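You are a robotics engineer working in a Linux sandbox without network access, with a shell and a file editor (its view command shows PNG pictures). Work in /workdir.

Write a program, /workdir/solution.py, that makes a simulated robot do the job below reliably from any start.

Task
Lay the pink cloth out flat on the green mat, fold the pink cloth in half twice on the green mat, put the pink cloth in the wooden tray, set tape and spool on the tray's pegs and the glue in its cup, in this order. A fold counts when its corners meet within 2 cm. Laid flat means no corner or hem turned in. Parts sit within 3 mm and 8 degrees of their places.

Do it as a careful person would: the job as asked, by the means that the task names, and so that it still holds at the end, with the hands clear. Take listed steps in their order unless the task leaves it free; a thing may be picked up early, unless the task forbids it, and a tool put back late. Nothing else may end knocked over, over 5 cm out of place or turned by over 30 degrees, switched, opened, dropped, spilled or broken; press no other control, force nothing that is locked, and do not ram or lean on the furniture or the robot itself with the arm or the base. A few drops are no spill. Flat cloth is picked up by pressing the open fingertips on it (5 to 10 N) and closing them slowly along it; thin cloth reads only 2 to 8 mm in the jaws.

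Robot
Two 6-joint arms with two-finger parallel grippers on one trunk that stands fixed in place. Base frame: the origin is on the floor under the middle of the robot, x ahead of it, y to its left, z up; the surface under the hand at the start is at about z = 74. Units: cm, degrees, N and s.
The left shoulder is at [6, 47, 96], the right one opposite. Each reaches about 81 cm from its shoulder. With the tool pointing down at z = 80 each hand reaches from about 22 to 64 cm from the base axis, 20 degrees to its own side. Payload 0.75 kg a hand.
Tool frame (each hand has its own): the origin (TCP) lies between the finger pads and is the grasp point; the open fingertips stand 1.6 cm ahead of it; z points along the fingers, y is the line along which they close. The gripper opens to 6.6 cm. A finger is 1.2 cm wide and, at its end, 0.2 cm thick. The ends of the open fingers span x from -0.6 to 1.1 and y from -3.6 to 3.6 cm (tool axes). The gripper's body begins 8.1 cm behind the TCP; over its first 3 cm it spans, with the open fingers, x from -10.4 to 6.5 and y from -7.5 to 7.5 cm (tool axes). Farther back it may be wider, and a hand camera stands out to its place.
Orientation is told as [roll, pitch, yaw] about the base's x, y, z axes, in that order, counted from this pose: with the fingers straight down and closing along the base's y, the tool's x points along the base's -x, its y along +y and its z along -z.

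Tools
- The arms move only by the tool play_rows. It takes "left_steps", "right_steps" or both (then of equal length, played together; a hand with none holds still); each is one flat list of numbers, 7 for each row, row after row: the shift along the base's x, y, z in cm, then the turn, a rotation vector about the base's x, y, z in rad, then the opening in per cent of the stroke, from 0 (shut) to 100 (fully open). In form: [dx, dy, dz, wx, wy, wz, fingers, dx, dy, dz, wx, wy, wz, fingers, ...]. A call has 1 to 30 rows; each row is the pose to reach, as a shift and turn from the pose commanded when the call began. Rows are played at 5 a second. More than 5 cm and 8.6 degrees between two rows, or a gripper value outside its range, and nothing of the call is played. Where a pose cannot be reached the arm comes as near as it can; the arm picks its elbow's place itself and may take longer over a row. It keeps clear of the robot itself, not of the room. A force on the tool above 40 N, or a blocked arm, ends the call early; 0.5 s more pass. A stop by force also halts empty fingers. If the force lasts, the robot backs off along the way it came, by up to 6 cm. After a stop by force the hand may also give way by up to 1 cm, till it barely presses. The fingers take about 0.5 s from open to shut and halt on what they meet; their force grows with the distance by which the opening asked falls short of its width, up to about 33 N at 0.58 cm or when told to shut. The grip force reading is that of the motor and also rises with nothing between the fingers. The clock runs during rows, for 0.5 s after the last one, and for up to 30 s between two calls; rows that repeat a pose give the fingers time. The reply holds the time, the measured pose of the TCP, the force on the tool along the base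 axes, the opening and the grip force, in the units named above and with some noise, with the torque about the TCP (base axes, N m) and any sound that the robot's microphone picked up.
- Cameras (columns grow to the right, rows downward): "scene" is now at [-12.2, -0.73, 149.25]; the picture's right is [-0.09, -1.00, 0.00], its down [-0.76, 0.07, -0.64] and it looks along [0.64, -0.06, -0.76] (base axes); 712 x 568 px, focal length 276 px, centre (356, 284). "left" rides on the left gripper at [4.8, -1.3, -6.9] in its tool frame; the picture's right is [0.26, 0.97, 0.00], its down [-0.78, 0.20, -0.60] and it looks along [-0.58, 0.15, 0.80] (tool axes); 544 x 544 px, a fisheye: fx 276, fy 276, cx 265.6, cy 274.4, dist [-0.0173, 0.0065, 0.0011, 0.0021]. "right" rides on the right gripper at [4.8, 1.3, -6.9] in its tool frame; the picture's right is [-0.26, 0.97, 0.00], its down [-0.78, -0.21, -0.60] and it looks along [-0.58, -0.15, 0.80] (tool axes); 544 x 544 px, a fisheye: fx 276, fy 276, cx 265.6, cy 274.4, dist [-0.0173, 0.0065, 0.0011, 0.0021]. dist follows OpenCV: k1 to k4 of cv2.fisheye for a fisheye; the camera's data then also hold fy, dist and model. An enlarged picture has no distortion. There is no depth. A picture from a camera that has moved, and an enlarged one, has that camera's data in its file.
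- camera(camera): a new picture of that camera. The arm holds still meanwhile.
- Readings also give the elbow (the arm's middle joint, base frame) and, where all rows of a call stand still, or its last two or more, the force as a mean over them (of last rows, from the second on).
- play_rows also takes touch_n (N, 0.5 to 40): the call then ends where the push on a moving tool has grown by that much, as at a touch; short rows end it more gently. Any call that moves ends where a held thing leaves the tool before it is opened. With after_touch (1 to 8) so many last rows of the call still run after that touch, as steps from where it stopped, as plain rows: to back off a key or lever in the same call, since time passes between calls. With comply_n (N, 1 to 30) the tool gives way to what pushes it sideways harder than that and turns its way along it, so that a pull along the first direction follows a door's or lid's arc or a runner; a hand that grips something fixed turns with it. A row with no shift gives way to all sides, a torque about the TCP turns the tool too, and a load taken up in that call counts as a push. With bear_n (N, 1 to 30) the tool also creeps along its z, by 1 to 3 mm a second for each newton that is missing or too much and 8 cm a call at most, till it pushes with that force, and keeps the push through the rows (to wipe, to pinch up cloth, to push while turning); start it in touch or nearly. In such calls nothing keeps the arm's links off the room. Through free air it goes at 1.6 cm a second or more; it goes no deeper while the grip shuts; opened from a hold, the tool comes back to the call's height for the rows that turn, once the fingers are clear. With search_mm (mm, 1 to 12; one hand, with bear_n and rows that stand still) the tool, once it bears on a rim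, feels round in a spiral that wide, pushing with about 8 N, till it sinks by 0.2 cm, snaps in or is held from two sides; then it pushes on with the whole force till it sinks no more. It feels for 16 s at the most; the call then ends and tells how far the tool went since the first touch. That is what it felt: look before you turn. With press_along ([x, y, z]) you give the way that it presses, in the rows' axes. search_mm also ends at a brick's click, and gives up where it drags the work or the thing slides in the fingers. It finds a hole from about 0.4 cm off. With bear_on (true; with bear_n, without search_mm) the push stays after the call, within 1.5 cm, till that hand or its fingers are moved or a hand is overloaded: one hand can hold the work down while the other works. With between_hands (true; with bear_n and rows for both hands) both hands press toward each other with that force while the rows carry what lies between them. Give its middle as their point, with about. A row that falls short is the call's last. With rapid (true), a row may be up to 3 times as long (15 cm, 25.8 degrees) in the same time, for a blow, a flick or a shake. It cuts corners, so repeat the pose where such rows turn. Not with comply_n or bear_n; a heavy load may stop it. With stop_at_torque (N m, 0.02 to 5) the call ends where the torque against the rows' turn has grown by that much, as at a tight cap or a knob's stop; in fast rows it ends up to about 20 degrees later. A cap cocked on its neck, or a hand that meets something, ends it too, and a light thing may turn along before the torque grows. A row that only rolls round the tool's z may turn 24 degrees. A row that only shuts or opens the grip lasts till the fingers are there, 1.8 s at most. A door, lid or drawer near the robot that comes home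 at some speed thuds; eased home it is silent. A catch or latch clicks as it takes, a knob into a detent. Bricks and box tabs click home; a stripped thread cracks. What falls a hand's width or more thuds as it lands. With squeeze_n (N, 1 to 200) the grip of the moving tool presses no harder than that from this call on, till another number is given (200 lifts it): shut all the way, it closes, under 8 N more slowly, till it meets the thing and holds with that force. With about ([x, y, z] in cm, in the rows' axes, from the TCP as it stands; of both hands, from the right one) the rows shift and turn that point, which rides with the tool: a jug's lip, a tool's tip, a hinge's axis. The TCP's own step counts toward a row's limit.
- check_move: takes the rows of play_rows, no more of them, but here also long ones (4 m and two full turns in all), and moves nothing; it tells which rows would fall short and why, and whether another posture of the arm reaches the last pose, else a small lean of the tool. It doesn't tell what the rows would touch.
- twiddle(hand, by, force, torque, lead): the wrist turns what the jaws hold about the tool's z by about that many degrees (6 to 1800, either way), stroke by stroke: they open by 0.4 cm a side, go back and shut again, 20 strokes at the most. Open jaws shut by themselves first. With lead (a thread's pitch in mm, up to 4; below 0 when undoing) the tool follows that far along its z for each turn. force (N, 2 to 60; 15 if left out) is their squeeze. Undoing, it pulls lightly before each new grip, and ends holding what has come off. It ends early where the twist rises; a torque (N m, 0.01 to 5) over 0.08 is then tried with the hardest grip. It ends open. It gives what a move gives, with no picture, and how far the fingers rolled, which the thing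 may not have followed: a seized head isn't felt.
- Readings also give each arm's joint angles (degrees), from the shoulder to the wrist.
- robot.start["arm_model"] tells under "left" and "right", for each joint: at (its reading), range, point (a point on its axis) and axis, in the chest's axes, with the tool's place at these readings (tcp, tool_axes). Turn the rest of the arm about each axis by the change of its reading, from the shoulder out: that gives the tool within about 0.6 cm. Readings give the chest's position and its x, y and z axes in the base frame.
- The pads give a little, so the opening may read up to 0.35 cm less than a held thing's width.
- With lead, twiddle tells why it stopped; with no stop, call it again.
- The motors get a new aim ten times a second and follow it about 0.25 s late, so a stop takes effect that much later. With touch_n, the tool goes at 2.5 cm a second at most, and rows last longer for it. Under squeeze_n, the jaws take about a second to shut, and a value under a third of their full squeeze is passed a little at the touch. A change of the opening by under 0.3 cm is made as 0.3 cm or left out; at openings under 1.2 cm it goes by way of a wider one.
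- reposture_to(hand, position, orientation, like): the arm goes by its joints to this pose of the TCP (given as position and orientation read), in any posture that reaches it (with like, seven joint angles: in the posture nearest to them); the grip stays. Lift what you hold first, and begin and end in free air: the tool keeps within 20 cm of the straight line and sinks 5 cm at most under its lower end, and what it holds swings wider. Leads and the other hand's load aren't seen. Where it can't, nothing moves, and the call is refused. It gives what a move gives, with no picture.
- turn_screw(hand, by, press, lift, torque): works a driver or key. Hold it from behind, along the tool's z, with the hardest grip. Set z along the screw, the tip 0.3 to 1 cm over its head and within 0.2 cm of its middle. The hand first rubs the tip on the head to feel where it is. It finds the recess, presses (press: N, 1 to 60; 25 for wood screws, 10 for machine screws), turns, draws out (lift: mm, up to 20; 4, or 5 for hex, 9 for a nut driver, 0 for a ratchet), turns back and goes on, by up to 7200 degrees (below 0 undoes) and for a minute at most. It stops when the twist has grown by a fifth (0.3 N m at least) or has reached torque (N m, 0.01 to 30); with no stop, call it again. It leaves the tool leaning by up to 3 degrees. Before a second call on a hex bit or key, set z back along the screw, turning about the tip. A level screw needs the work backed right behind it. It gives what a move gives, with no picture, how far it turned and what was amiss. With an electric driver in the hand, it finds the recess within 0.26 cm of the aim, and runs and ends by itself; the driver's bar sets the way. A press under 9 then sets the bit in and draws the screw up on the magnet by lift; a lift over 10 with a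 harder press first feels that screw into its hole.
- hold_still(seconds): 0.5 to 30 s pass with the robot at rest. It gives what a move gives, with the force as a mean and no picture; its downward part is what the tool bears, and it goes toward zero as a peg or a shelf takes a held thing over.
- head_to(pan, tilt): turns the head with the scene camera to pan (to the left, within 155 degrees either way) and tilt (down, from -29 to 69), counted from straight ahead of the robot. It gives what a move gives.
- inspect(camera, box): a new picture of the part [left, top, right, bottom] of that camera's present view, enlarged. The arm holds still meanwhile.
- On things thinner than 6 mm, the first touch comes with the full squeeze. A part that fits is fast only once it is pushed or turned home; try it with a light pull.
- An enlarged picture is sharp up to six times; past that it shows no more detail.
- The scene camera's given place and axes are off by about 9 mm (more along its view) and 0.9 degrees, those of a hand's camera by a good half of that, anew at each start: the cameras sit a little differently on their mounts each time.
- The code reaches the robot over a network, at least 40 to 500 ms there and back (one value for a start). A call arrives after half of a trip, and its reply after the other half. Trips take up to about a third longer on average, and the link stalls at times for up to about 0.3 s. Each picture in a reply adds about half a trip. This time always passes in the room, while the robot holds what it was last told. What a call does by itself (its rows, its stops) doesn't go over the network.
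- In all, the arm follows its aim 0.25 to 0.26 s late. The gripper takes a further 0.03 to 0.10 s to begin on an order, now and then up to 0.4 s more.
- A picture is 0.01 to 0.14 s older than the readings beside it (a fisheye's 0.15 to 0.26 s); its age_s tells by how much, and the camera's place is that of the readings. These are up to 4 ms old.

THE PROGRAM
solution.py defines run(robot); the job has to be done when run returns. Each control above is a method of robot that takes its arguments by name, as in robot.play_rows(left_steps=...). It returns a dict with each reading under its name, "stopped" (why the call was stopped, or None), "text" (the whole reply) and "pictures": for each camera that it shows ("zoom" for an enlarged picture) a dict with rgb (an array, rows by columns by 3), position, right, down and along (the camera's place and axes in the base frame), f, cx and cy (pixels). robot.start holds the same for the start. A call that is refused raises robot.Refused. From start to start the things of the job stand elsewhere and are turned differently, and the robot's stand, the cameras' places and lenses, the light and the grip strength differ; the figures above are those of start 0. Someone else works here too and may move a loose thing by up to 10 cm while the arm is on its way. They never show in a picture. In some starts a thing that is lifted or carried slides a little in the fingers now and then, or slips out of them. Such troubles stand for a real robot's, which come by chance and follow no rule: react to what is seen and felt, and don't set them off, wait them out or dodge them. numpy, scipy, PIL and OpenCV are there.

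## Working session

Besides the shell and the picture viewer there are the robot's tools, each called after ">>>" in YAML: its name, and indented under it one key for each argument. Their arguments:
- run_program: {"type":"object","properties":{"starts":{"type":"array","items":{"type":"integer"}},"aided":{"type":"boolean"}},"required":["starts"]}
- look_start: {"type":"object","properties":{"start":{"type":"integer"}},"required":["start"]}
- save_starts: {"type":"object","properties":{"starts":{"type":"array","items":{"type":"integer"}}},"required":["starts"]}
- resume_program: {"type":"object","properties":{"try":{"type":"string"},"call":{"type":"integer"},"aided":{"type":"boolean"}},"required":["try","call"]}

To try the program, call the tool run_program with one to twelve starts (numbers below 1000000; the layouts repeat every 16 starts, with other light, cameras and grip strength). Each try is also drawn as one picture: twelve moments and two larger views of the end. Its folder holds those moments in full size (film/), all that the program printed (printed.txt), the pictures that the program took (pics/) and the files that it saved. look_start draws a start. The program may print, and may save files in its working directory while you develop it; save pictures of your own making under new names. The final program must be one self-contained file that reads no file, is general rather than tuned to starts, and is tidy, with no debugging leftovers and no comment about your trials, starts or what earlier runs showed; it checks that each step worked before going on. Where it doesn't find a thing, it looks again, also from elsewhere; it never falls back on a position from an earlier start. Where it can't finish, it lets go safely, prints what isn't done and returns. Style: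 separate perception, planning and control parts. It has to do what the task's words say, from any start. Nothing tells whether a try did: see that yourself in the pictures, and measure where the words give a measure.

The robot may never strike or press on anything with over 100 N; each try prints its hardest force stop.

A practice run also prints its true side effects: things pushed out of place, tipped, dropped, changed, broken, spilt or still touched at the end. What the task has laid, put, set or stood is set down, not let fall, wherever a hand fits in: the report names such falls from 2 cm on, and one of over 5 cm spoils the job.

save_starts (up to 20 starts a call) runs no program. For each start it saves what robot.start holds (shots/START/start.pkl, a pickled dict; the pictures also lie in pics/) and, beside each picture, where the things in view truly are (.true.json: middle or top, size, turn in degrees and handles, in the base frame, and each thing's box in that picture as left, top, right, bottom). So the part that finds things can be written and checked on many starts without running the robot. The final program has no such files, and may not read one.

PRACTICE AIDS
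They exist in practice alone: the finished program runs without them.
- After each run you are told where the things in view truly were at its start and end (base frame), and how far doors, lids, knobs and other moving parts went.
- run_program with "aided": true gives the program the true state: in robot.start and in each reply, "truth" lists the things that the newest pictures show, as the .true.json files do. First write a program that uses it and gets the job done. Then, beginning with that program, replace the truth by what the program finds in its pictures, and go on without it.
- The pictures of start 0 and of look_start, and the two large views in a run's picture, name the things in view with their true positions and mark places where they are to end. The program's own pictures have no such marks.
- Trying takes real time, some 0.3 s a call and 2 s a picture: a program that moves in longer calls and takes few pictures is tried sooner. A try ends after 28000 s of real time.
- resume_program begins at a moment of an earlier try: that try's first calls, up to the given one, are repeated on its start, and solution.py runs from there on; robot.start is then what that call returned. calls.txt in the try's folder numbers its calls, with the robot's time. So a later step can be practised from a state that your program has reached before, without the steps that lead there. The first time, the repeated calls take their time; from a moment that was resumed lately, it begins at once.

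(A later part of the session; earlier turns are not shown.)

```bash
        self.release(*SIDES)

    def lift(self, sides, height):
        """Lifts hands that have just shut on the cloth; tells whether they all hold it."""
        rig = self.rig
        rig.follow({side: [rig.place(side).moved(height * UP)] for side in sides}, speed=1.5, may_stop=True)
        return all(rig.holds(side) for side in sides)


class Pair:
    """Two grips on the cloth, which move like the ends of one bar so that the cloth is never twisted.

    The bar's way is the bearing from the right hand to the left one.
    """

    def __init__(self, rig):
        self.rig = rig
        left, right = (rig.tips(side)[:2] for side in SIDES)
        self.middle, self.way, self.span = (left + right) / 2, bearing(left - right), norm(left - right)
        self.headings = {side: rig.aim[side].heading - self.way for side in SIDES}
        self.tilts = {side: 0.0 for side in SIDES}
        self.square = 90.0 + rig.mat.yaw

    def has_ahead(self, outline):
        """Whether the cloth lies on the bar's right, which is ahead once the bar is square."""
        return cross2(toward(self.way), outline.points.mean(0) - self.middle) < 0

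    def places(self, middle, height, way=None, lean=(0.0, 0.0)):
        """The hands' places; lean is the level direction, in degrees long, in which the fingers are rolled."""
        way = self.square if way is None else way
        places = {}
        for side in SIDES:
            heading = self.headings[side] + way
            p = at(middle + SIGN[side] * toward(way) * self.span / 2, MAT_Z + height)
            places[side] = self.rig.arms[side].allowed(Place(p, heading, self.tilts[side], toward(heading + 90.0) @ lean))
        return places

    def follow(self, *steps, **options):
        self.rig.follow({side: [step[side] for step in steps] for side in SIDES}, **options)

    def hang(self, middle, height):
        """Lifts the cloth clear of the table and turns the bar square to the mat."""
        turning = wrap(self.square - self.way)
        steps = [self.places(self.middle + u * (middle - self.middle), np.interp(u, (0, 1), (12.0, height)),
                             self.way + u * turning) for u in (0.35, 0.7, 1.0)]
        self.follow({side: self.rig.place(side).moved(7.0 * UP) for side in SIDES}, *steps, settle=1)

    def stretch(self, most):
        """Draws the hands apart until the cloth between them is taut, or this long."""
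        rig = self.rig
        for side in 3 * SIDES:
            before = self.span
            if before > most - 1.0:
                break
            rig.fingers([side], *[0.0] * 10, bear_n=2.0, press_along=[0, SIGN[side], 0])
            self.span = norm(rig.tips("left") - rig.tips("right"))
            if self.span - before < 1.2:
                self.span -= 0.8
                break
        self.span = min(self.span, most)

    def lay(self, start, top, end):
        """Lowers the hanging cloth along a slope, so that it trails behind the hands."""
        back = unit(start - end)
        self.follow(self.places(start, top), settle=4)
        self.follow(self.places(start - 2.0 * back, top - 3.5), self.places(end + 10.0 * back, 6.5),
                    self.places(end, 2.5), speed=2.5)


class Spreader(ClothHands):
    """Opens the cloth out by hanging it from corners and laying it down as a trail."""

    def __init__(self, rig):
        super().__init__(rig)
        self.misses = 0          # pinches in a row that caught nothing
        self.trails = 0          # lays from one hand since the last fresh start
        self.relays = 0          # lays from a hem since the last fresh start
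        self.near_misses = 0     # lays that left the cloth nearly flat
        self.held_hem = None     # the bearing that the hem held last faces

    def run(self):
        """Works on the cloth until it lies flat on the mat; returns how it lies."""
        self.rig.park(*SIDES)
        for _ in range(45):
            try:
                held = self.holding()
                if len(held) == 1:
                    self.open_from_corner(held[0])
                elif held:
                    self.put_down()
                else:
                    sheet = Sheet(self.look(), self.rig.mat)
                    if self.is_flat(sheet):
                        return sheet
                    self.work_on(sheet.outline)
            except Trouble as trouble:
                print("spreading:", trouble)
                if len(self.holding()) == 1:
                    self.release(OTHER[self.holding()[0]])
                else:
                    self.put_down()
        raise Trouble("the cloth does not lie flat")

    def is_flat(self, sheet):
        """Every pinch leaves a crease, so that small flaws count for less after several lays."""
        flaw, limit = sheet.flaw_as_open(), min(1.0 + 0.12 * self.near_misses, 1.5)
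        self.near_misses += flaw < 2.0
        return flaw < limit and sheet.extent < MAT_HALF

    def work_on(self, outline):
        hems = share_hems(outline, self.rig.arms, self.held_hem)
        if hems and self.misses < 3 and self.relays < 4:
            self.lay_from_hem(outline, hems[self.misses // 2 % len(hems)])
        else:
            self.relays, self.trails, self.held_hem = 0, 0, None
            corners = heap_corners(outline)
            side = "left" if corners[0].xy[1] > 0 else "right"
            self.take_one_of(side, outline, corners, [ALONG_HEMS])

    def take(self, outline, corners, style):
        """Pinches up these corners, one a hand, where the hands' cameras find them; tells whether all are held."""
        arms = self.rig.arms
        pinches = {side: plan_pinch(arms[side], corner, style) for side, corner in corners.items()}
        spots = {side: pinches[side].place._replace(p=at(c.xy + c.inward, MAT_Z)) for side, c in corners.items()}
        for side, close in self.look_closely(outline, spots).items():
            corner = close and close.corner_like(corners[side])
            if not corner:
                return False
            pinches[side] = plan_pinch(arms[side], corner, style) or pinches[side]
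        self.rig.pinch(pinches)
        self.grips.update(pinches)
        return self.lift(pinches, 2.5)

    def take_one_of(self, side, outline, corners, styles):
        """Tries the corner and the style whose turn it is; after a miss the hand is taken away."""
        options = [(c, style) for c in corners for style in styles if plan_pinch(self.rig.arms[side], c, style)]
        if options:
            corner, style = options[self.misses % len(options)]
            if self.take(outline, {side: corner}, style):
                self.misses = 0
                return True
        self.misses += 1
        self.release(side)
        return False

    def trail(self, side):
        """Hangs the cloth from one hand and lays it down behind that hand."""
        rig, sign = self.rig, SIGN[side]
        top, low = np.array([27.0, -sign * 13.0, 121.0]), np.array([62.0, sign * 20.0, MAT_Z + 3.0])
        heading = bearing(top - low) + self.grips[side].swing
        top, low = (rig.arms[side].allowed(Place(p, heading)) for p in (top, low))
        rig.go(side, rig.place(side).at_height(max(rig.tips(side)[2], 100.0)), top, settle=3)
        rig.go(side, low.moved(at(3.0 * unit((top.p - low.p)[:2]), 0.5)), low, speed=3.0)
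        self.trails += 1

    def open_from_corner(self, keeper):
        """From one grip: a short trail passes its tip to the other hand, a long one leads to a whole hem."""
        rig, picker = self.rig, OTHER[keeper]
        self.trail(keeper)
        outline, grip = self.look(), rig.tips(keeper)[:2]
        tip = outline.farthest(lambda p: np.linalg.norm(p - grip, axis=1))
        if outline.depth(grip) < -12.0:
            self.release(keeper)
        elif norm(tip.xy - grip) < (CLOTH + 2.5, CLOTH - 1.0, CLOTH - 5.0)[min(self.trails, 3) - 1]:
            self.release(keeper)
            self.take_one_of(picker, outline, [tip], [AT_TIP, ALONG_HEMS])
        else:
            outline = self.join(picker, outline, lambda o: shoulders(o, grip, SIGN[keeper]), [ACROSS_EDGE])
            self.lay_from_side(keeper, outline)

    def join(self, picker, outline, find, styles):
        """The free hand takes one of the corners that find picks; returns the outline it was taken from."""
        self.misses = 0
        while not self.take_one_of(picker, outline, find(outline), styles):
            if self.misses > 2:
                self.release(*SIDES)
                raise Trouble("the second hand found no hold")
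            outline = self.look()
        return outline

    def lay_from_side(self, keeper, outline):
        """Lays the cloth from a corner and a point on a far hem, which bares the corner next to the held one."""
        rig, picker, pair = self.rig, OTHER[keeper], Pair(self.rig)
        if not pair.has_ahead(outline):
            y = 1.5 + SIGN[keeper] * (14.5 - pair.span / 2)
            pair.hang(np.array([30.0, y]), CLOTH + 3.0)
            pair.lay(np.array([26.0, y]), CLOTH + 3.0, np.array([64.0, y]))
            outline, grip, other = self.look(), rig.tips(keeper)[:2], rig.tips(picker)[:2]
            if any(ends["left"].xy[0] + ends["right"].xy[0] < 2 * (grip[0] - 22.0) for ends in share_hems(outline, rig.arms)):
                self.held_hem = 0.0
                self.release(*SIDES)
                return
            self.release(picker, park=False)
            outline = self.join(picker, outline, lambda o: trailing_corners(o, grip, other), [AT_TIP, ALONG_HEMS])
        self.lay_flat(outline)

    def lay_from_hem(self, outline, ends):
        if self.take(outline, ends, AT_TIP):
            self.misses, self.relays = 0, self.relays + 1
            self.lay_flat(outline)
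        else:
            self.misses += 1
            self.release(*SIDES)

    def lay_flat(self, outline):
        """Lays the cloth from one whole hem onto its place; the corners are let go while the hands draw outward."""
        rig, pair = self.rig, Pair(self.rig)
        ahead = 1.0 if pair.has_ahead(outline) else -1.0
        trail, middle = ahead * toward(rig.mat.yaw), spot_on_mat(rig.mat, (45.5, -2.0), CLOTH / 2)
        insets = np.array([self.grips[side].inset for side in SIDES])
        top = CLOTH - insets.min() + 2.5
        pair.headings = {side: self.grips[side].swing - ahead * (90.0 + SIGN[side] * 45.0) for side in SIDES}
        pair.hang(middle, top + 0.5)
        pair.stretch(CLOTH - insets.sum() + 0.5)
        start = np.array([74.0, middle[1] + 3.0] if ahead > 0 else [24.0, middle[1]])
        pair.lay(start, top, middle - trail * (CLOTH / 2 - insets.mean()))
        outward = {side: at(3.0 * (SIGN[side] * toward(pair.square) - trail), 0.0) for side in SIDES}
        pair.follow({side: rig.place(side).moved(outward[side]) for side in SIDES}, speed=1.1, opening=4.0)
        rig.park(*SIDES)
        self.held_hem = bearing(-trail)
EOF
cat > src/75_fold.py <<'EOF'


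class Folder(ClothHands):
    """Folds the cloth by taking it up at both ends of the crease, so that its halves hang together."""
    HANG = CLOTH / 2 - 3.0       # from the fingertips to the hems
    HALF_WAY = 14.0              # from the first grip on the second crease to the other one

    def __init__(self, rig, patience):
        super().__init__(rig)
        self.patience = patience

    def checked(self, folds):
        sheet = Sheet(self.look(), self.rig.mat)
        if sheet.flaw_as_folded(folds) > self.patience or sheet.extent > MAT_HALF:
            raise Trouble(f"fold {folds} does not lie true")
        return sheet

    def take_edges(self, sheet, edges, inset, facing):
        """Pinches up the middles of these edges, one a hand, with the hands facing inward (1) or outward (-1)."""
        rig = self.rig
        pinches = {side: pinch_at(rig.arms[side], sheet.edge_middle(k) + inset * sheet.inwards[k],
                                  bearing(facing * sheet.inwards[k])) for side, k in edges.items()}
        if not all(pinches.values()):
            raise Trouble("the cloth is out of reach")
        closer = self.look_closely(sheet.outline, {side: pinch.place for side, pinch in pinches.items()})
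        if any(close is None or abs(close.depth(pinches[side].middle) - inset) > 1.0 for side, close in closer.items()):
            return False
        rig.pinch(pinches, exact=True)
        return self.lift(pinches, 1.5)

    def take_crease(self, sheet, edges, inset, facing):
        for _ in range(3):
            if self.take_edges(sheet, edges, inset, facing):
                return
            self.release(*edges)
            before, sheet = sheet, Sheet(self.look(), self.rig.mat)
            if np.abs(sheet.sides - before.sides).max() > 1.0:
                break
        raise Trouble("the crease could not be picked up")

    def lay(self, pair, way, end, back, drag):
        """Hangs the cloth up, and lays it down toward end, dragging it that far so that its layers lie taut."""
        rig, lean = self.rig, 28.0 * back
        pair.follow(pair.places(pair.middle, self.HANG + 3.8, pair.way),
                    pair.places(end + (self.HANG + drag) * back, self.HANG + 2.5, way), speed=2.5, settle=3)
        pair.follow(pair.places(end + (drag + 1.5) * back, 3.8, way, lean), pair.places(end, 1.1, way, lean),
                    speed=2.0, settle=1)
        rig.fingers(SIDES, 2.5)
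        pair.follow(*[{side: rig.place(side).moved(at(-2.5 * back, rise)) for side in SIDES} for rise in (2.5, 8.0)], speed=1.5)
        rig.park(*SIDES)

    def fold_once(self, sheet):
        """The crease runs from left to right and ends up on the far side."""
        mat = self.rig.mat
        self.take_crease(sheet, {"left": 0, "right": 2}, 1.6, 1.0)
        pair, ahead = Pair(self.rig), toward(mat.yaw)
        middle = spot_on_mat(mat, (40.5, -5.5), (CLOTH / 4, CLOTH / 2))
        self.lay(pair, pair.square, middle + ahead * (CLOTH / 4 - 1.5), -ahead, 6.0)
        return self.checked(1)

    def fold_again(self, strip):
        """The right hand lifts the middle of the first crease; the left one shuts on the ridge that this raises."""
        rig = self.rig
        self.take_crease(strip, {"right": 3}, 0.9, -1.0)
        rig.go("right", rig.place("right").at_height(MAT_Z + 6.0), speed=1.5, settle=2)
        grip = rig.tips("right")[:2]
        along = unit(Sheet(self.look(), rig.mat).middles[1] - grip)
        ridge = Place(at(grip + (self.HALF_WAY - 0.5) * along, MAT_Z + 0.8), bearing(-along), 28.0)
        rig.go("left", *[ridge.moved(at(3.0 * along, rise)) for rise in (14.0, 6.0)], opening=STROKE, settle=1)
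        rig.go("left", ridge, speed=1.5, settle=1)
        rig.reach("left", ridge, 0.25)
        if rig.fingers(["left"], *np.linspace(5.5, 0.0, 6), 0.0):
            rig.fingers(["left"], 0.0, 0.0)
        if len(self.holding()) < 2:
            raise Trouble("the ridge is not in both hands")
        pair = Pair(rig)
        pair.span, pair.tilts = self.HALF_WAY + 0.8, {side: rig.aim[side].tilt for side in SIDES}
        pair.follow(pair.places(pair.middle, 8.0, pair.way), speed=2.5)
        back = toward(70.0)
        middle = spot_on_mat(rig.mat, (42.5, -7.2), CLOTH / 3)
        self.lay(pair, 160.0, middle - back * (CLOTH / 4 - 1.5), back, 10.0)
        return self.checked(2)


class Stower(ClothHands):
    """Scoops up the folded cloth by its crease and draws it into the tray, with the right hand."""
    SIDE = "right"
    ROLL = 30.0

    def run(self, packet, patience):
        rig = self.rig
        for _ in range(4):
            tray = rig.find_tray()
            try:
                if self.scoop(packet):
                    self.draw_into(tray)
            except Trouble as trouble:
                print("stowing:", trouble)
            self.put_down()
            tray = rig.find_tray()
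            outline = find_cloth(rig.table_view(tray.origin, 22.0), tray.origin, 22.0, TRAY_Z + 0.4)
            if outline is not None and Sheet(outline, tray).extent < TRAY_HALF - 0.5:
                if Sheet(outline, tray).flaw_as_folded(2) < patience + 0.3:
                    return
            packet = Sheet(self.look(), rig.mat)
            if np.abs(tray.to_local(packet.outline.points)).max(1).min() < TRAY_HALF + 4.0:
                self.fetch(packet.outline, tray)
                break
            if packet.flaw_as_folded(2) > patience:
                break
        raise Trouble("the cloth does not lie folded in the tray")

    def scoop(self, packet):
        rig, side = self.rig, self.SIDE
        point, inward = packet.edge_middle(2), packet.inwards[2]
        place = scoop_place(rig.arms[side], point, inward, self.ROLL, 3.5)
        close = self.look_closely(packet.outline, {side: Place(at(point, MAT_Z), place.heading)})[side]
        if close is None or abs(close.depth(point)) > 1.0:
            return False
        rig.go(side, place.moved(6.0 * UP), place, opening=3.5, settle=2)
        rig.reach(side, place, 0.3, tries=1)
        rig.press({side: 4.2 * inward}, 2.0)
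        if rig.fingers([side], 2.0, 1.0, 0.0, 0.0):
            rig.fingers([side], 0.0, 0.0)
        return self.lift([side], 2.0)

    def draw_into(self, tray):
        """The cloth trails on the table and over the rim, so that its layers stay together."""
        rig, side = self.rig, self.SIDE

        def place(x, y, z):
            return Place(at(tray.to_base([x, y]), z), tray.yaw, 0.0, self.ROLL)

        high = MAT_Z + 7.0
        rig.go(side, rig.place(side).at_height(high), place(1.0, 25.0, high), speed=2.0)
        tray = fit_tray(rig.table_view(tray.to_base([-16.0, 0.0]), 20.0), tray) or rig.find_tray(park=False)
        rig.go(side, place(1.0, 13.0, high), speed=2.0)
        low = place(1.0, -7.25, TRAY_Z + 1.3)
        rig.go(side, place(1.0, -0.25, TRAY_Z + 4.8), low, speed=1.5, settle=1)
        rig.fingers([side], 2.0)
        rig.go(side, place(1.0, -9.25, TRAY_Z + 2.8), place(1.0, -10.75, TRAY_Z + 6.3), place(1.0, -10.75, TRAY_Z + 13.0),
               speed=1.0)

    def fetch(self, outline, tray):
        """Takes a cloth that lies badly in or by the tray back to the mat."""
        rig, side = self.rig, self.SIDE
        spots = np.mgrid[-7.0:7.1:1.0, -7.0:30.1:1.0].reshape(2, -1).T
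        spots = tray.to_base(spots[np.abs(spots[:, 1] - TRAY_HALF) > 5.0])
        spot = max(spots, key=outline.depth)
        pinch = pinch_at(rig.arms[side], spot, tray.yaw)
        if pinch is None or outline.depth(spot) < 0.0:
            return
        rig.go(side, pinch.place.moved(10.0 * UP))
        rig.pinch({side: pinch._replace(place=pinch.place.moved(0.6 * UP))})
        if self.lift([side], 28.0):
            over_mat = Place(at(rig.mat.origin, MAT_Z + 28.0), tray.yaw)
            rig.go(side, over_mat, over_mat.moved([0.0, -10.0, -24.0]), may_stop=True)
        self.put_down()
EOF
cat > src/95_job.py <<'EOF'


# ======================================================================== the whole job

def fold_and_stow(rig, todo):
    """Takes the cloth through its steps; where one fails, the cloth is spread out afresh."""
    steps = list(todo)
    for patience in (1.0, 1.1, 1.3, 1.6, 2.0):
        todo[:] = steps
        sheet = Spreader(rig).run()
        todo.pop(0)
        folder = Folder(rig, patience)
        try:
            packet = folder.fold_again(folder.fold_once(sheet))
            todo.pop(0)
            Stower(rig).run(packet, patience)
            todo.pop(0)
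            return
        except Trouble as trouble:
            print("starting over with the cloth:", trouble)
            folder.put_down()
    raise Trouble("the cloth keeps failing")


def run(robot):
    rig = Rig(robot)
    todo = ["lay the cloth out flat", "fold it twice", "put it in the tray", "set tape, spool and glue"]
    try:
        rig.calibrate()
        fold_and_stow(rig, todo)
        Setter(rig).run()
    except (Trouble, robot.Refused) as trouble:
        print(f"gave up ({trouble}); not done: {', '.join(todo)}")
        rig.let_go_safely()
EOF
python3 - <<'EOF'
def sub(path, old, new, count=1):
    s=open(path).read(); assert old in s, (path, old[:50]); open(path,'w').write(s.replace(old,new,count))
p='/workdir/src/'
sub(p+'20_cloth_vision.py','''        return self.corner_at(int(np.argmax(score(self.points))))
''','''        return self.corner_at(int(np.argmax(score(self.points))))

    def corner_like(self, seen):
        """The corner that answers to one seen in another picture, or None."""
        options = self.corners(160.0)
        if seen.angle > 125.0:
            options.append(self.farthest(lambda p: -np.linalg.norm(p - seen.xy, axis=1)))
        options = [c for c in options if norm(c.xy - seen.xy) < 4.0 and c.inward @ seen.inward > 0.6]
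        return min(options, key=lambda c: norm(c.xy - seen.xy) + c.angle / 20.0, default=None)
''')
sub(p+'20_cloth_vision.py','''def find_cloth(view, centre, half):
    top = TopView(view, centre, half, CLOTH_Z)''','''def find_cloth(view, centre, half, z=CLOTH_Z):
    top = TopView(view, centre, half, z)''')
sub(p+'60_control.py','''    # ---- motion
''','''    def find_tray(self, park=True):
        """The tray's frame; it stands to the right of the mat."""
        centre = self.mat.to_base([0.0, -38.0])
        for half in ((28.0, 30.0), (36.0, 42.0)):
            tray = find_tray(self.table_view(centre, half, 10.0), centre)
            if tray is not None:
                return tray
            if park:
                self.go("right", self.rest_place("right").moved([-6.0, -14.0, 6.0]))
        raise Trouble("the tray is not in view")

    # ---- motion
''')
sub(p+'60_control.py','''    # ---- calibration
''','''    def let_go_safely(self):
        """Lowers what the hands hold until it is borne, opens them and takes them away."""
        try:
            for side in SIDES:
                if self.holds(side):
                    self.go(side, self.place(side).at_height(TABLE_Z + 1.5), speed=1.0, touch_n=8.0, may_stop=True)
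            self.fingers(SIDES, STROKE)
            self.park(*SIDES)
        except (Trouble, self.robot.Refused) as trouble:
            print("could not take the hands away:", trouble)

    # ---- calibration
''')
sub(p+'30_part_vision.py','''def find_part(view''','''def refit_part(view, part, expected):
    """The foot of an upright part that stands within a centimetre or so of this one, or None."""
    shifts = [np.zeros(3)] + [at(0.8 * toward(angle), 0.0) for angle in range(0, 360, 60)]
    fits = [fit_part(view, part, expected + shift, np.eye(3), UPRIGHT) for shift in shifts]
    foot, _, share = max(fits, key=lambda fit: fit[2])
    return foot if share > 0.35 and norm(foot - expected) < 1.8 else None


def find_part(view''')
sub(p+'30_part_vision.py','np.eye(3), (0.4, 0.4, 0.01, 0.001, 0.001))\n    return foot if share > 0.35 else None','np.eye(3), UPRIGHT)\n    return foot if share > 0.35 else None')
sub(p+'30_part_vision.py','TRAY_NEAR = -21.5\n','TRAY_NEAR = -21.5\nUPRIGHT = (0.4, 0.4, 0.01, 0.001, 0.001)     # how a standing part may differ from its guess\n')
sub(p+'90_parts.py','''        rig.go(side, above.at_height(TABLE_Z + 15.0), above, opening=STROKE, settle=2)
        foot, _, share = fit_part(rig.hand_view(side), part, expected, np.eye(3), (0.4, 0.4, 0.01, 0.001, 0.001))
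        if share < 0.35 or norm(foot - expected) > 1.0:
''','''        if part.height > 5.0:
            above = above.moved(at(-3.0 * toward(above.heading), 0.0))
        rig.go(side, above.at_height(TABLE_Z + 15.0), above, opening=STROKE, settle=2)
        foot = refit_part(rig.hand_view(side), part, expected)
        if foot is None:
''')
EOF
cat > dev/hooks.py <<'EOF'
np.set_printoptions(precision=2, suppress=True, linewidth=250)
Pinch.contacts = lambda s: [s.middle + k * toward(s.place.heading + 90.0) * s.width / 2 for k in (1, -1)]
def _tc():
    t = _truth("pink cloth"); return t and np.array(t["own_corners"])
_wrap(Spreader, "take", lambda r, w, o, corners, style: print("  take", [(s, c.xy, round(c.angle)) for s, c in corners.items()], "style", style.width, style.both_on_cloth, "->", r, [w.rig.width(s) for s in SIDES]))
def _fingers_after(r, rig, sides, *o, **k):
    if "bear_n" in k and "search_mm" not in k: print("   pull", sides, "span %.1f" % norm(rig.tips("left") - rig.tips("right")), [rig.reply[s + "_wrist_force"] for s in SIDES], [rig.width(s) for s in SIDES])
_wrap(Rig, "fingers", _fingers_after)
def _stage(w, *a, _n=""):
    p = Pair(w.rig); print(_n.upper(), "span %.1f way %.0f" % (p.span, p.way), [w.rig.width(s) for s in SIDES])
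for _n in ("open_from_corner", "lay_from_side", "lay_from_hem", "lay_flat"): _wrap(Spreader, _n, None, lambda w, *a, _n=_n: _stage(w, _n=_n))
for _n in ("fold_once", "fold_again", "lay"): _wrap(Folder, _n, None, lambda w, *a, _n=_n: _stage(w, _n="F_" + _n))
for _n in ("scoop", "draw_into", "fetch"): _wrap(Stower, _n, None, lambda w, *a, _n=_n: _stage(w, _n="S_" + _n))
def _shape(s): return "cover %.3f sides %s diag %s dents %s cham %s ext %.1f" % (s.cover, s.sides, s.diagonals, s.dents, s.chamfers, s.extent)
def _flat_after(r, w, s):
    c = _tc(); x = ""
    if c is not None:
        i = [int(np.argmin(np.linalg.norm(c[:, :2] + _S.get("shift", 0) - p, axis=1))) for p in s.corners]; c = c[i]
        x = "TRUE open %s sides %s z %s" % (_truth("pink cloth")["lies_open"], np.linalg.norm(c - np.roll(c, -1, 0), axis=1).round(1), (c[:, 2] - 74.3).round(1))
    if s.cover > 0.6: print("  flat?", r, "flaw %.2f" % s.flaw_as_open(), _shape(s), x)
_wrap(Spreader, "is_flat", _flat_after)
def _fold_after(r, s, folds):
    c = _tc(); x = ""
    if c is not None:
        d = np.linalg.norm(c[:, None] - c, axis=2); x = "TRUE gap %.1f" % (np.sort(d, 1)[:, 1].max() if folds == 1 else d.max()) + " rel " + str((c - at(s.corners[1] - _S.get("shift", 0), 74.3)).round(1).tolist())
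    print("  folded?", folds, "flaw %.2f" % r, _shape(s), x)
_wrap(Sheet, "flaw_as_folded", _fold_after)
_wrap(Rig, "press", lambda r, rig, slides, force, opening=None: opening is None and print("    pressed", [(s, rig.tips(s), rig.reply[s + "_wrist_force"]) for s in slides]))
def _time_limit(*a, **k):
    if _S["t"] > _S.get("limit", 1e9): raise SystemError("time")
for _n in ("open_from_corner", "lay_from_hem"): _wrap(Spreader, _n, None, _time_limit)
_PN = {'tape': 'narrow green tape roll', 'spool': 'copper wire spool', 'glue': 'small white glue bottle'}
def _show_part(view, part, foot, axis, text):
    t = _truth(_PN[part.name]); im = view.rgb.copy(); lean = Rotation.align_vectors([axis], [UP])[0].as_matrix()
    for u in view.pixels(foot + rings_seen(part, part.rims, (view.p - foot) @ lean, 24)[0] @ lean.T): cv2.circle(im, u.round().astype(int).tolist(), 1, (255, 0, 255), -1)
    if _S.get("tray"):
        for u in view.pixels(np.array([at(_S["tray"].to_base(p), TRAY_Z) for p in [(TRAY_NEAR, y) for y in range(-12, 13)] + [(x, y) for x in range(-21, -12) for y in (-12.5, 12.5)]])): cv2.circle(im, u.round().astype(int).tolist(), 1, (0, 255, 255), -1)
    print("   fit", part.name, _save(part.name, im), text, "axis", np.degrees(axis[:2]), "local", _S.get("tray") and _S["tray"].to_local(foot) - part.seat, "z %.2f" % foot[2], "truth", t and (t["centre"], t["tilt"]))
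_wrap(globals(), "fit_part", lambda r, view, part, foot, axes, spread: view.lens is not None and spread is not UPRIGHT and _show_part(view, part, r[0], r[1], "moved %s share %.2f" % (r[0] - foot, r[2])))
_wrap(globals(), "refit_part", lambda r, view, part, e: _show_part(view, part, e if r is None else r, UP, "refit %s" % (None if r is None else r - e)))
def _tray_after(r, view, tray):
    if r: _S["tray"] = r
    if view.lens is not None: print("   tray", r and (r.origin - tray.origin, round(r.yaw - tray.yaw, 2)))
_wrap(globals(), "fit_tray", _tray_after)
_wrap(Setter, "survey", lambda r, w: print("SURVEY", [(p.name, w.tray.to_local(f) - p.seat, _truth(_PN[p.name]) and (_truth(_PN[p.name])["centre"], _truth(_PN[p.name])["tilt"])) for p, f in r.items()]))
_wrap(Room, "grasp", lambda r, room, part, foot: print("  grasp", part.name, r, "clear %.2f" % room.hand_clearance(r, grasp_opening(part))))
_wrap(Setter, "pick", lambda r, w, *a: print("  picked", w.rig.width("right"), r))
_wrap(Setter, "insert", lambda r, w, *a: print("  inserted", r))
_wrap(Rig, "sink", lambda r, rig, side, *a, **k: print("     sink", r, rig.tips(side) - rig.aim[side].p, rig.reply[side + "_wrist_force"], rig.width(side)))
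EOF
echo '_LIMIT = 420' > dev/f1.py; sed -i 's/_S.get("limit", 1e9)/globals().get("_LIMIT", 1e9)/' dev/hooks.py; dev/build.sh f1; wc -l solution.py
```

```text
1934 solution.py
```

```bash
cd /workdir; wc -l src/*.py dev/*.py; cat dev/build.sh; cat dev/f1.py; cat dev/harness.py
```

```text
   293 src/10_base.py
   158 src/20_cloth_vision.py
   174 src/30_part_vision.py
   151 src/40_arm.py
   117 src/50_plan.py
    59 src/55_part_plan.py
   306 src/60_control.py
   262 src/70_spread.py
   158 src/75_fold.py
   129 src/90_parts.py
    34 src/95_job.py
    35 dev/a1.py
    16 dev/a2.py
    42 dev/a3.py
    61 dev/a4.py
    16 dev/a5.py
    17 dev/a6.py
    11 dev/b1.py
    17 dev/brief.py
    35 dev/cam.py
    24 dev/e1.py
    30 dev/e2.py
    20 dev/e3.py
    22 dev/e4.py
     1 dev/f1.py
    40 dev/grid.py
    15 dev/h1.py
    92 dev/harness.py
    49 dev/hooks.py
    79 dev/lib0.py
    11 dev/load.py
     9 dev/m1.py
    40 dev/mock.py
    13 dev/mont.py
    12 dev/p1.py
     4 dev/p2.py
     2 dev/r1.py
    27 dev/r2.py
    64 dev/r3.py
   261 dev/r4.py
   195 dev/r5.py
   125 dev/r6.py
    24 dev/t1.py
    28 dev/t2.py
    25 dev/t3.py
    18 dev/t4.py
    21 dev/t5.py
    18 dev/t6.py
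  3360 total
#!/bin/bash
cd /workdir; cat src/*.py dev/$1.py dev/harness.py > solution.py; python3 -m py_compile solution.py; python3 -m pyflakes solution.py 2>/dev/null | head
_LIMIT = 420


# ======================================================================== dev harness
import time as _time, pickle as _pickle, traceback as _tb, os as _os, glob as _glob
np.set_printoptions(precision=1, suppress=True, linewidth=250)
_log = open("log.txt", "a")
_T0 = _time.time()
_S = {"t": 0.0, "n": 0, "call": 0, "pic": 0}
_print = print
_START = _os.getcwd().split("start")[-1]
def print(*a):
    _log.write("[%d %.0fs] " % (_S["call"], _S["t"]) + " ".join("%.2f" % x if isinstance(x, float) else str(x) for x in a) + "\n"); _log.flush()
class _Robot:
    def __init__(s, r): s._r = r; s.start = r.start; s.Refused = r.Refused
    def __getattr__(s, n):
        f = getattr(s._r, n)
        def g(**k):
            r = f(**k); _S["call"] += 1; _S["t"] = r.get("t", _S["t"])
            if r.get("stopped"): print("   STOP", r["stopped"])
            if n == "play_rows":
                x = [l for l in r["text"].split("\n") if not l.startswith(("left", "right", "chest", "head", "t:", "stop"))]
                if x: print("   TEXT", x)
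            if r.get("pictures"):
                _S["truth"] = r.get("truth") or []
            return r
        return g
def _truth(name):
    x = [t for t in _S.get("truth", []) if t["name"] == name]
    return x[-1] if x else None
def _save(name, rgb):
    _S["n"] += 1; n = "d%03d_%s.jpg" % (_S["n"], name); cv2.imwrite(n, np.ascontiguousarray(rgb[..., ::-1]), [1, 88]); return n
def _wrap(owner, name, after=None, before=None):
    if not (name in owner if isinstance(owner, dict) else hasattr(owner, name)): return
    f = owner[name] if isinstance(owner, dict) else getattr(owner, name)
    def g(*a, **k):
        if before: before(*a, **k)
        r = f(*a, **k)
        if after: after(r, *a, **k)
        return r
    if isinstance(owner, dict): owner[name] = g
    else: setattr(owner, name, g)
def _dump(rig, path="state.pkl"):
    _pickle.dump(dict(arms={s: a.__dict__ for s, a in rig.arms.items()}, mat=tuple(rig.mat), scene=rig.scene.__dict__, shift=_S.get("shift", 0), empty=getattr(rig, "empty", None)), open(path, "wb"))
def _restore(robot, run):
    d = _pickle.load(open("/workdir/runs/%s_start%s/state.pkl" % (run, _START), "rb"))
    rig = Rig.__new__(Rig); rig.robot = robot; rig.reply = robot.hold_still(seconds=0.5); rig.arms = {}
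    for s in SIDES:
        rig.arms[s] = Arm.__new__(Arm); rig.arms[s].__dict__.update(d["arms"][s])
    rig.mat = Frame(*d["mat"]); rig.scene = View.__new__(View); rig.scene.__dict__.update(d["scene"]); _S["shift"] = d["shift"]
    rig.empty = d.get("empty") or {s: 0.0 for s in SIDES}
    rig.lag = {s: np.zeros(6) for s in SIDES}; rig.opening = {s: rig.width(s) if rig.width(s) > 1.0 else 0.0 for s in SIDES}; rig.aim = {}
    for s in SIDES:
        rig.opening[s] = min(rig.opening[s], STROKE); p, R = rig.pose(s); rig.aim[s] = Place(p, bearing(R[:, 1]) - 90.0)
    _S["rig"] = rig
    return rig
def _draw(o, view, centre, hand):
    top = TopView(view, centre, 14, MAT_Z + .3, .07) if hand else TopView(view, o.middle if o else centre, 30, MAT_Z + .3, .15)
    im = top.rgb.copy()
    if o:
        cv2.polylines(im, [top.to_pixels(o.points).round().astype(np.int32)], True, (255, 255, 255), 1)
        for c in o.corners():
            cv2.line(im, *[tuple(top.to_pixels(p).round().astype(int).tolist()) for p in (c.xy, c.xy + 1.5 * c.inward)], (0, 0, 255), 1)
    t = _truth("pink cloth")
    if t:
        for i, c in enumerate(t["own_corners"]):
            u = top.to_pixels(np.array(c[:2]) + _S.get("shift", 0)).round().astype(int).tolist(); cv2.circle(im, u, 4, (255, 255, 0), 1); cv2.putText(im, str(i), (u[0] + 5, u[1]), 0, .4, (255, 255, 0))
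    name = _save("hand" if hand else "scene", im); _S["ims"] = (_S.get("ims", []) + [(top, im, name)])[-3:]; _S["name"] = name
    if not hand: print("  look", name, o and "cover %.2f" % (o.area / CLOTH ** 2), t and t["own_corners"], t and t["lies_open"])
_wrap(globals(), "find_cloth", lambda o, view, centre, *a, **k: _draw(o, view, centre, view.lens is not None))
_wrap(globals(), "refine_cloth", lambda o, old, view, *a, **k: _draw(o, view, view.on_level(np.array([272., 150.]), MAT_Z), True))
def _pinch_before(rig, pinches, *a, **k):
    for top, im, name in _S.get("ims", [])[-len(pinches) - 1:]:
        for pinch in pinches.values():
            for c in pinch.contacts(): cv2.circle(im, top.to_pixels(c).round().astype(int).tolist(), 3, (0, 255, 255), -1)
        cv2.imwrite(name, np.ascontiguousarray(im[..., ::-1]))
def _pinch_after(r, rig, pinches, *a, **k):
    for side, pinch in pinches.items():
        p, R = rig.pose(side)
        print("  pinch", side, pinch.middle, "head %.0f tilt %.0f" % pinch.place[1:3], "swing", pinch.swing, "err", rig.tips(side) - pinch.place.p, "roll %.1f" % math.degrees(R[2, 1]), "w", rig.width(side), "F", rig.reply[side + "_wrist_force"])
_wrap(Rig, "pinch", _pinch_after, _pinch_before)
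def _cal_after(r, rig):
    t = _truth("green mat"); _S["rig"] = rig
    if t: _S["shift"] = rig.mat.origin - t["top"][:2]
    print("calibrated", rig.mat, _S.get("shift"), [len(a.sightings) for a in rig.arms.values()], getattr(rig, "empty", None)); _dump(rig)
_wrap(Rig, "calibrate", _cal_after)
if _os.path.exists("/workdir/dev/hooks.py"): exec(open("/workdir/dev/hooks.py").read())
_run = run
def run(robot):
    try: _run(_Robot(robot))
    except Exception: print(_tb.format_exc()); _print("EXC", _tb.format_exc()[-200:])
    if "rig" in _S: _dump(_S["rig"])
    print("real time %.0f" % (_time.time() - _T0))
```

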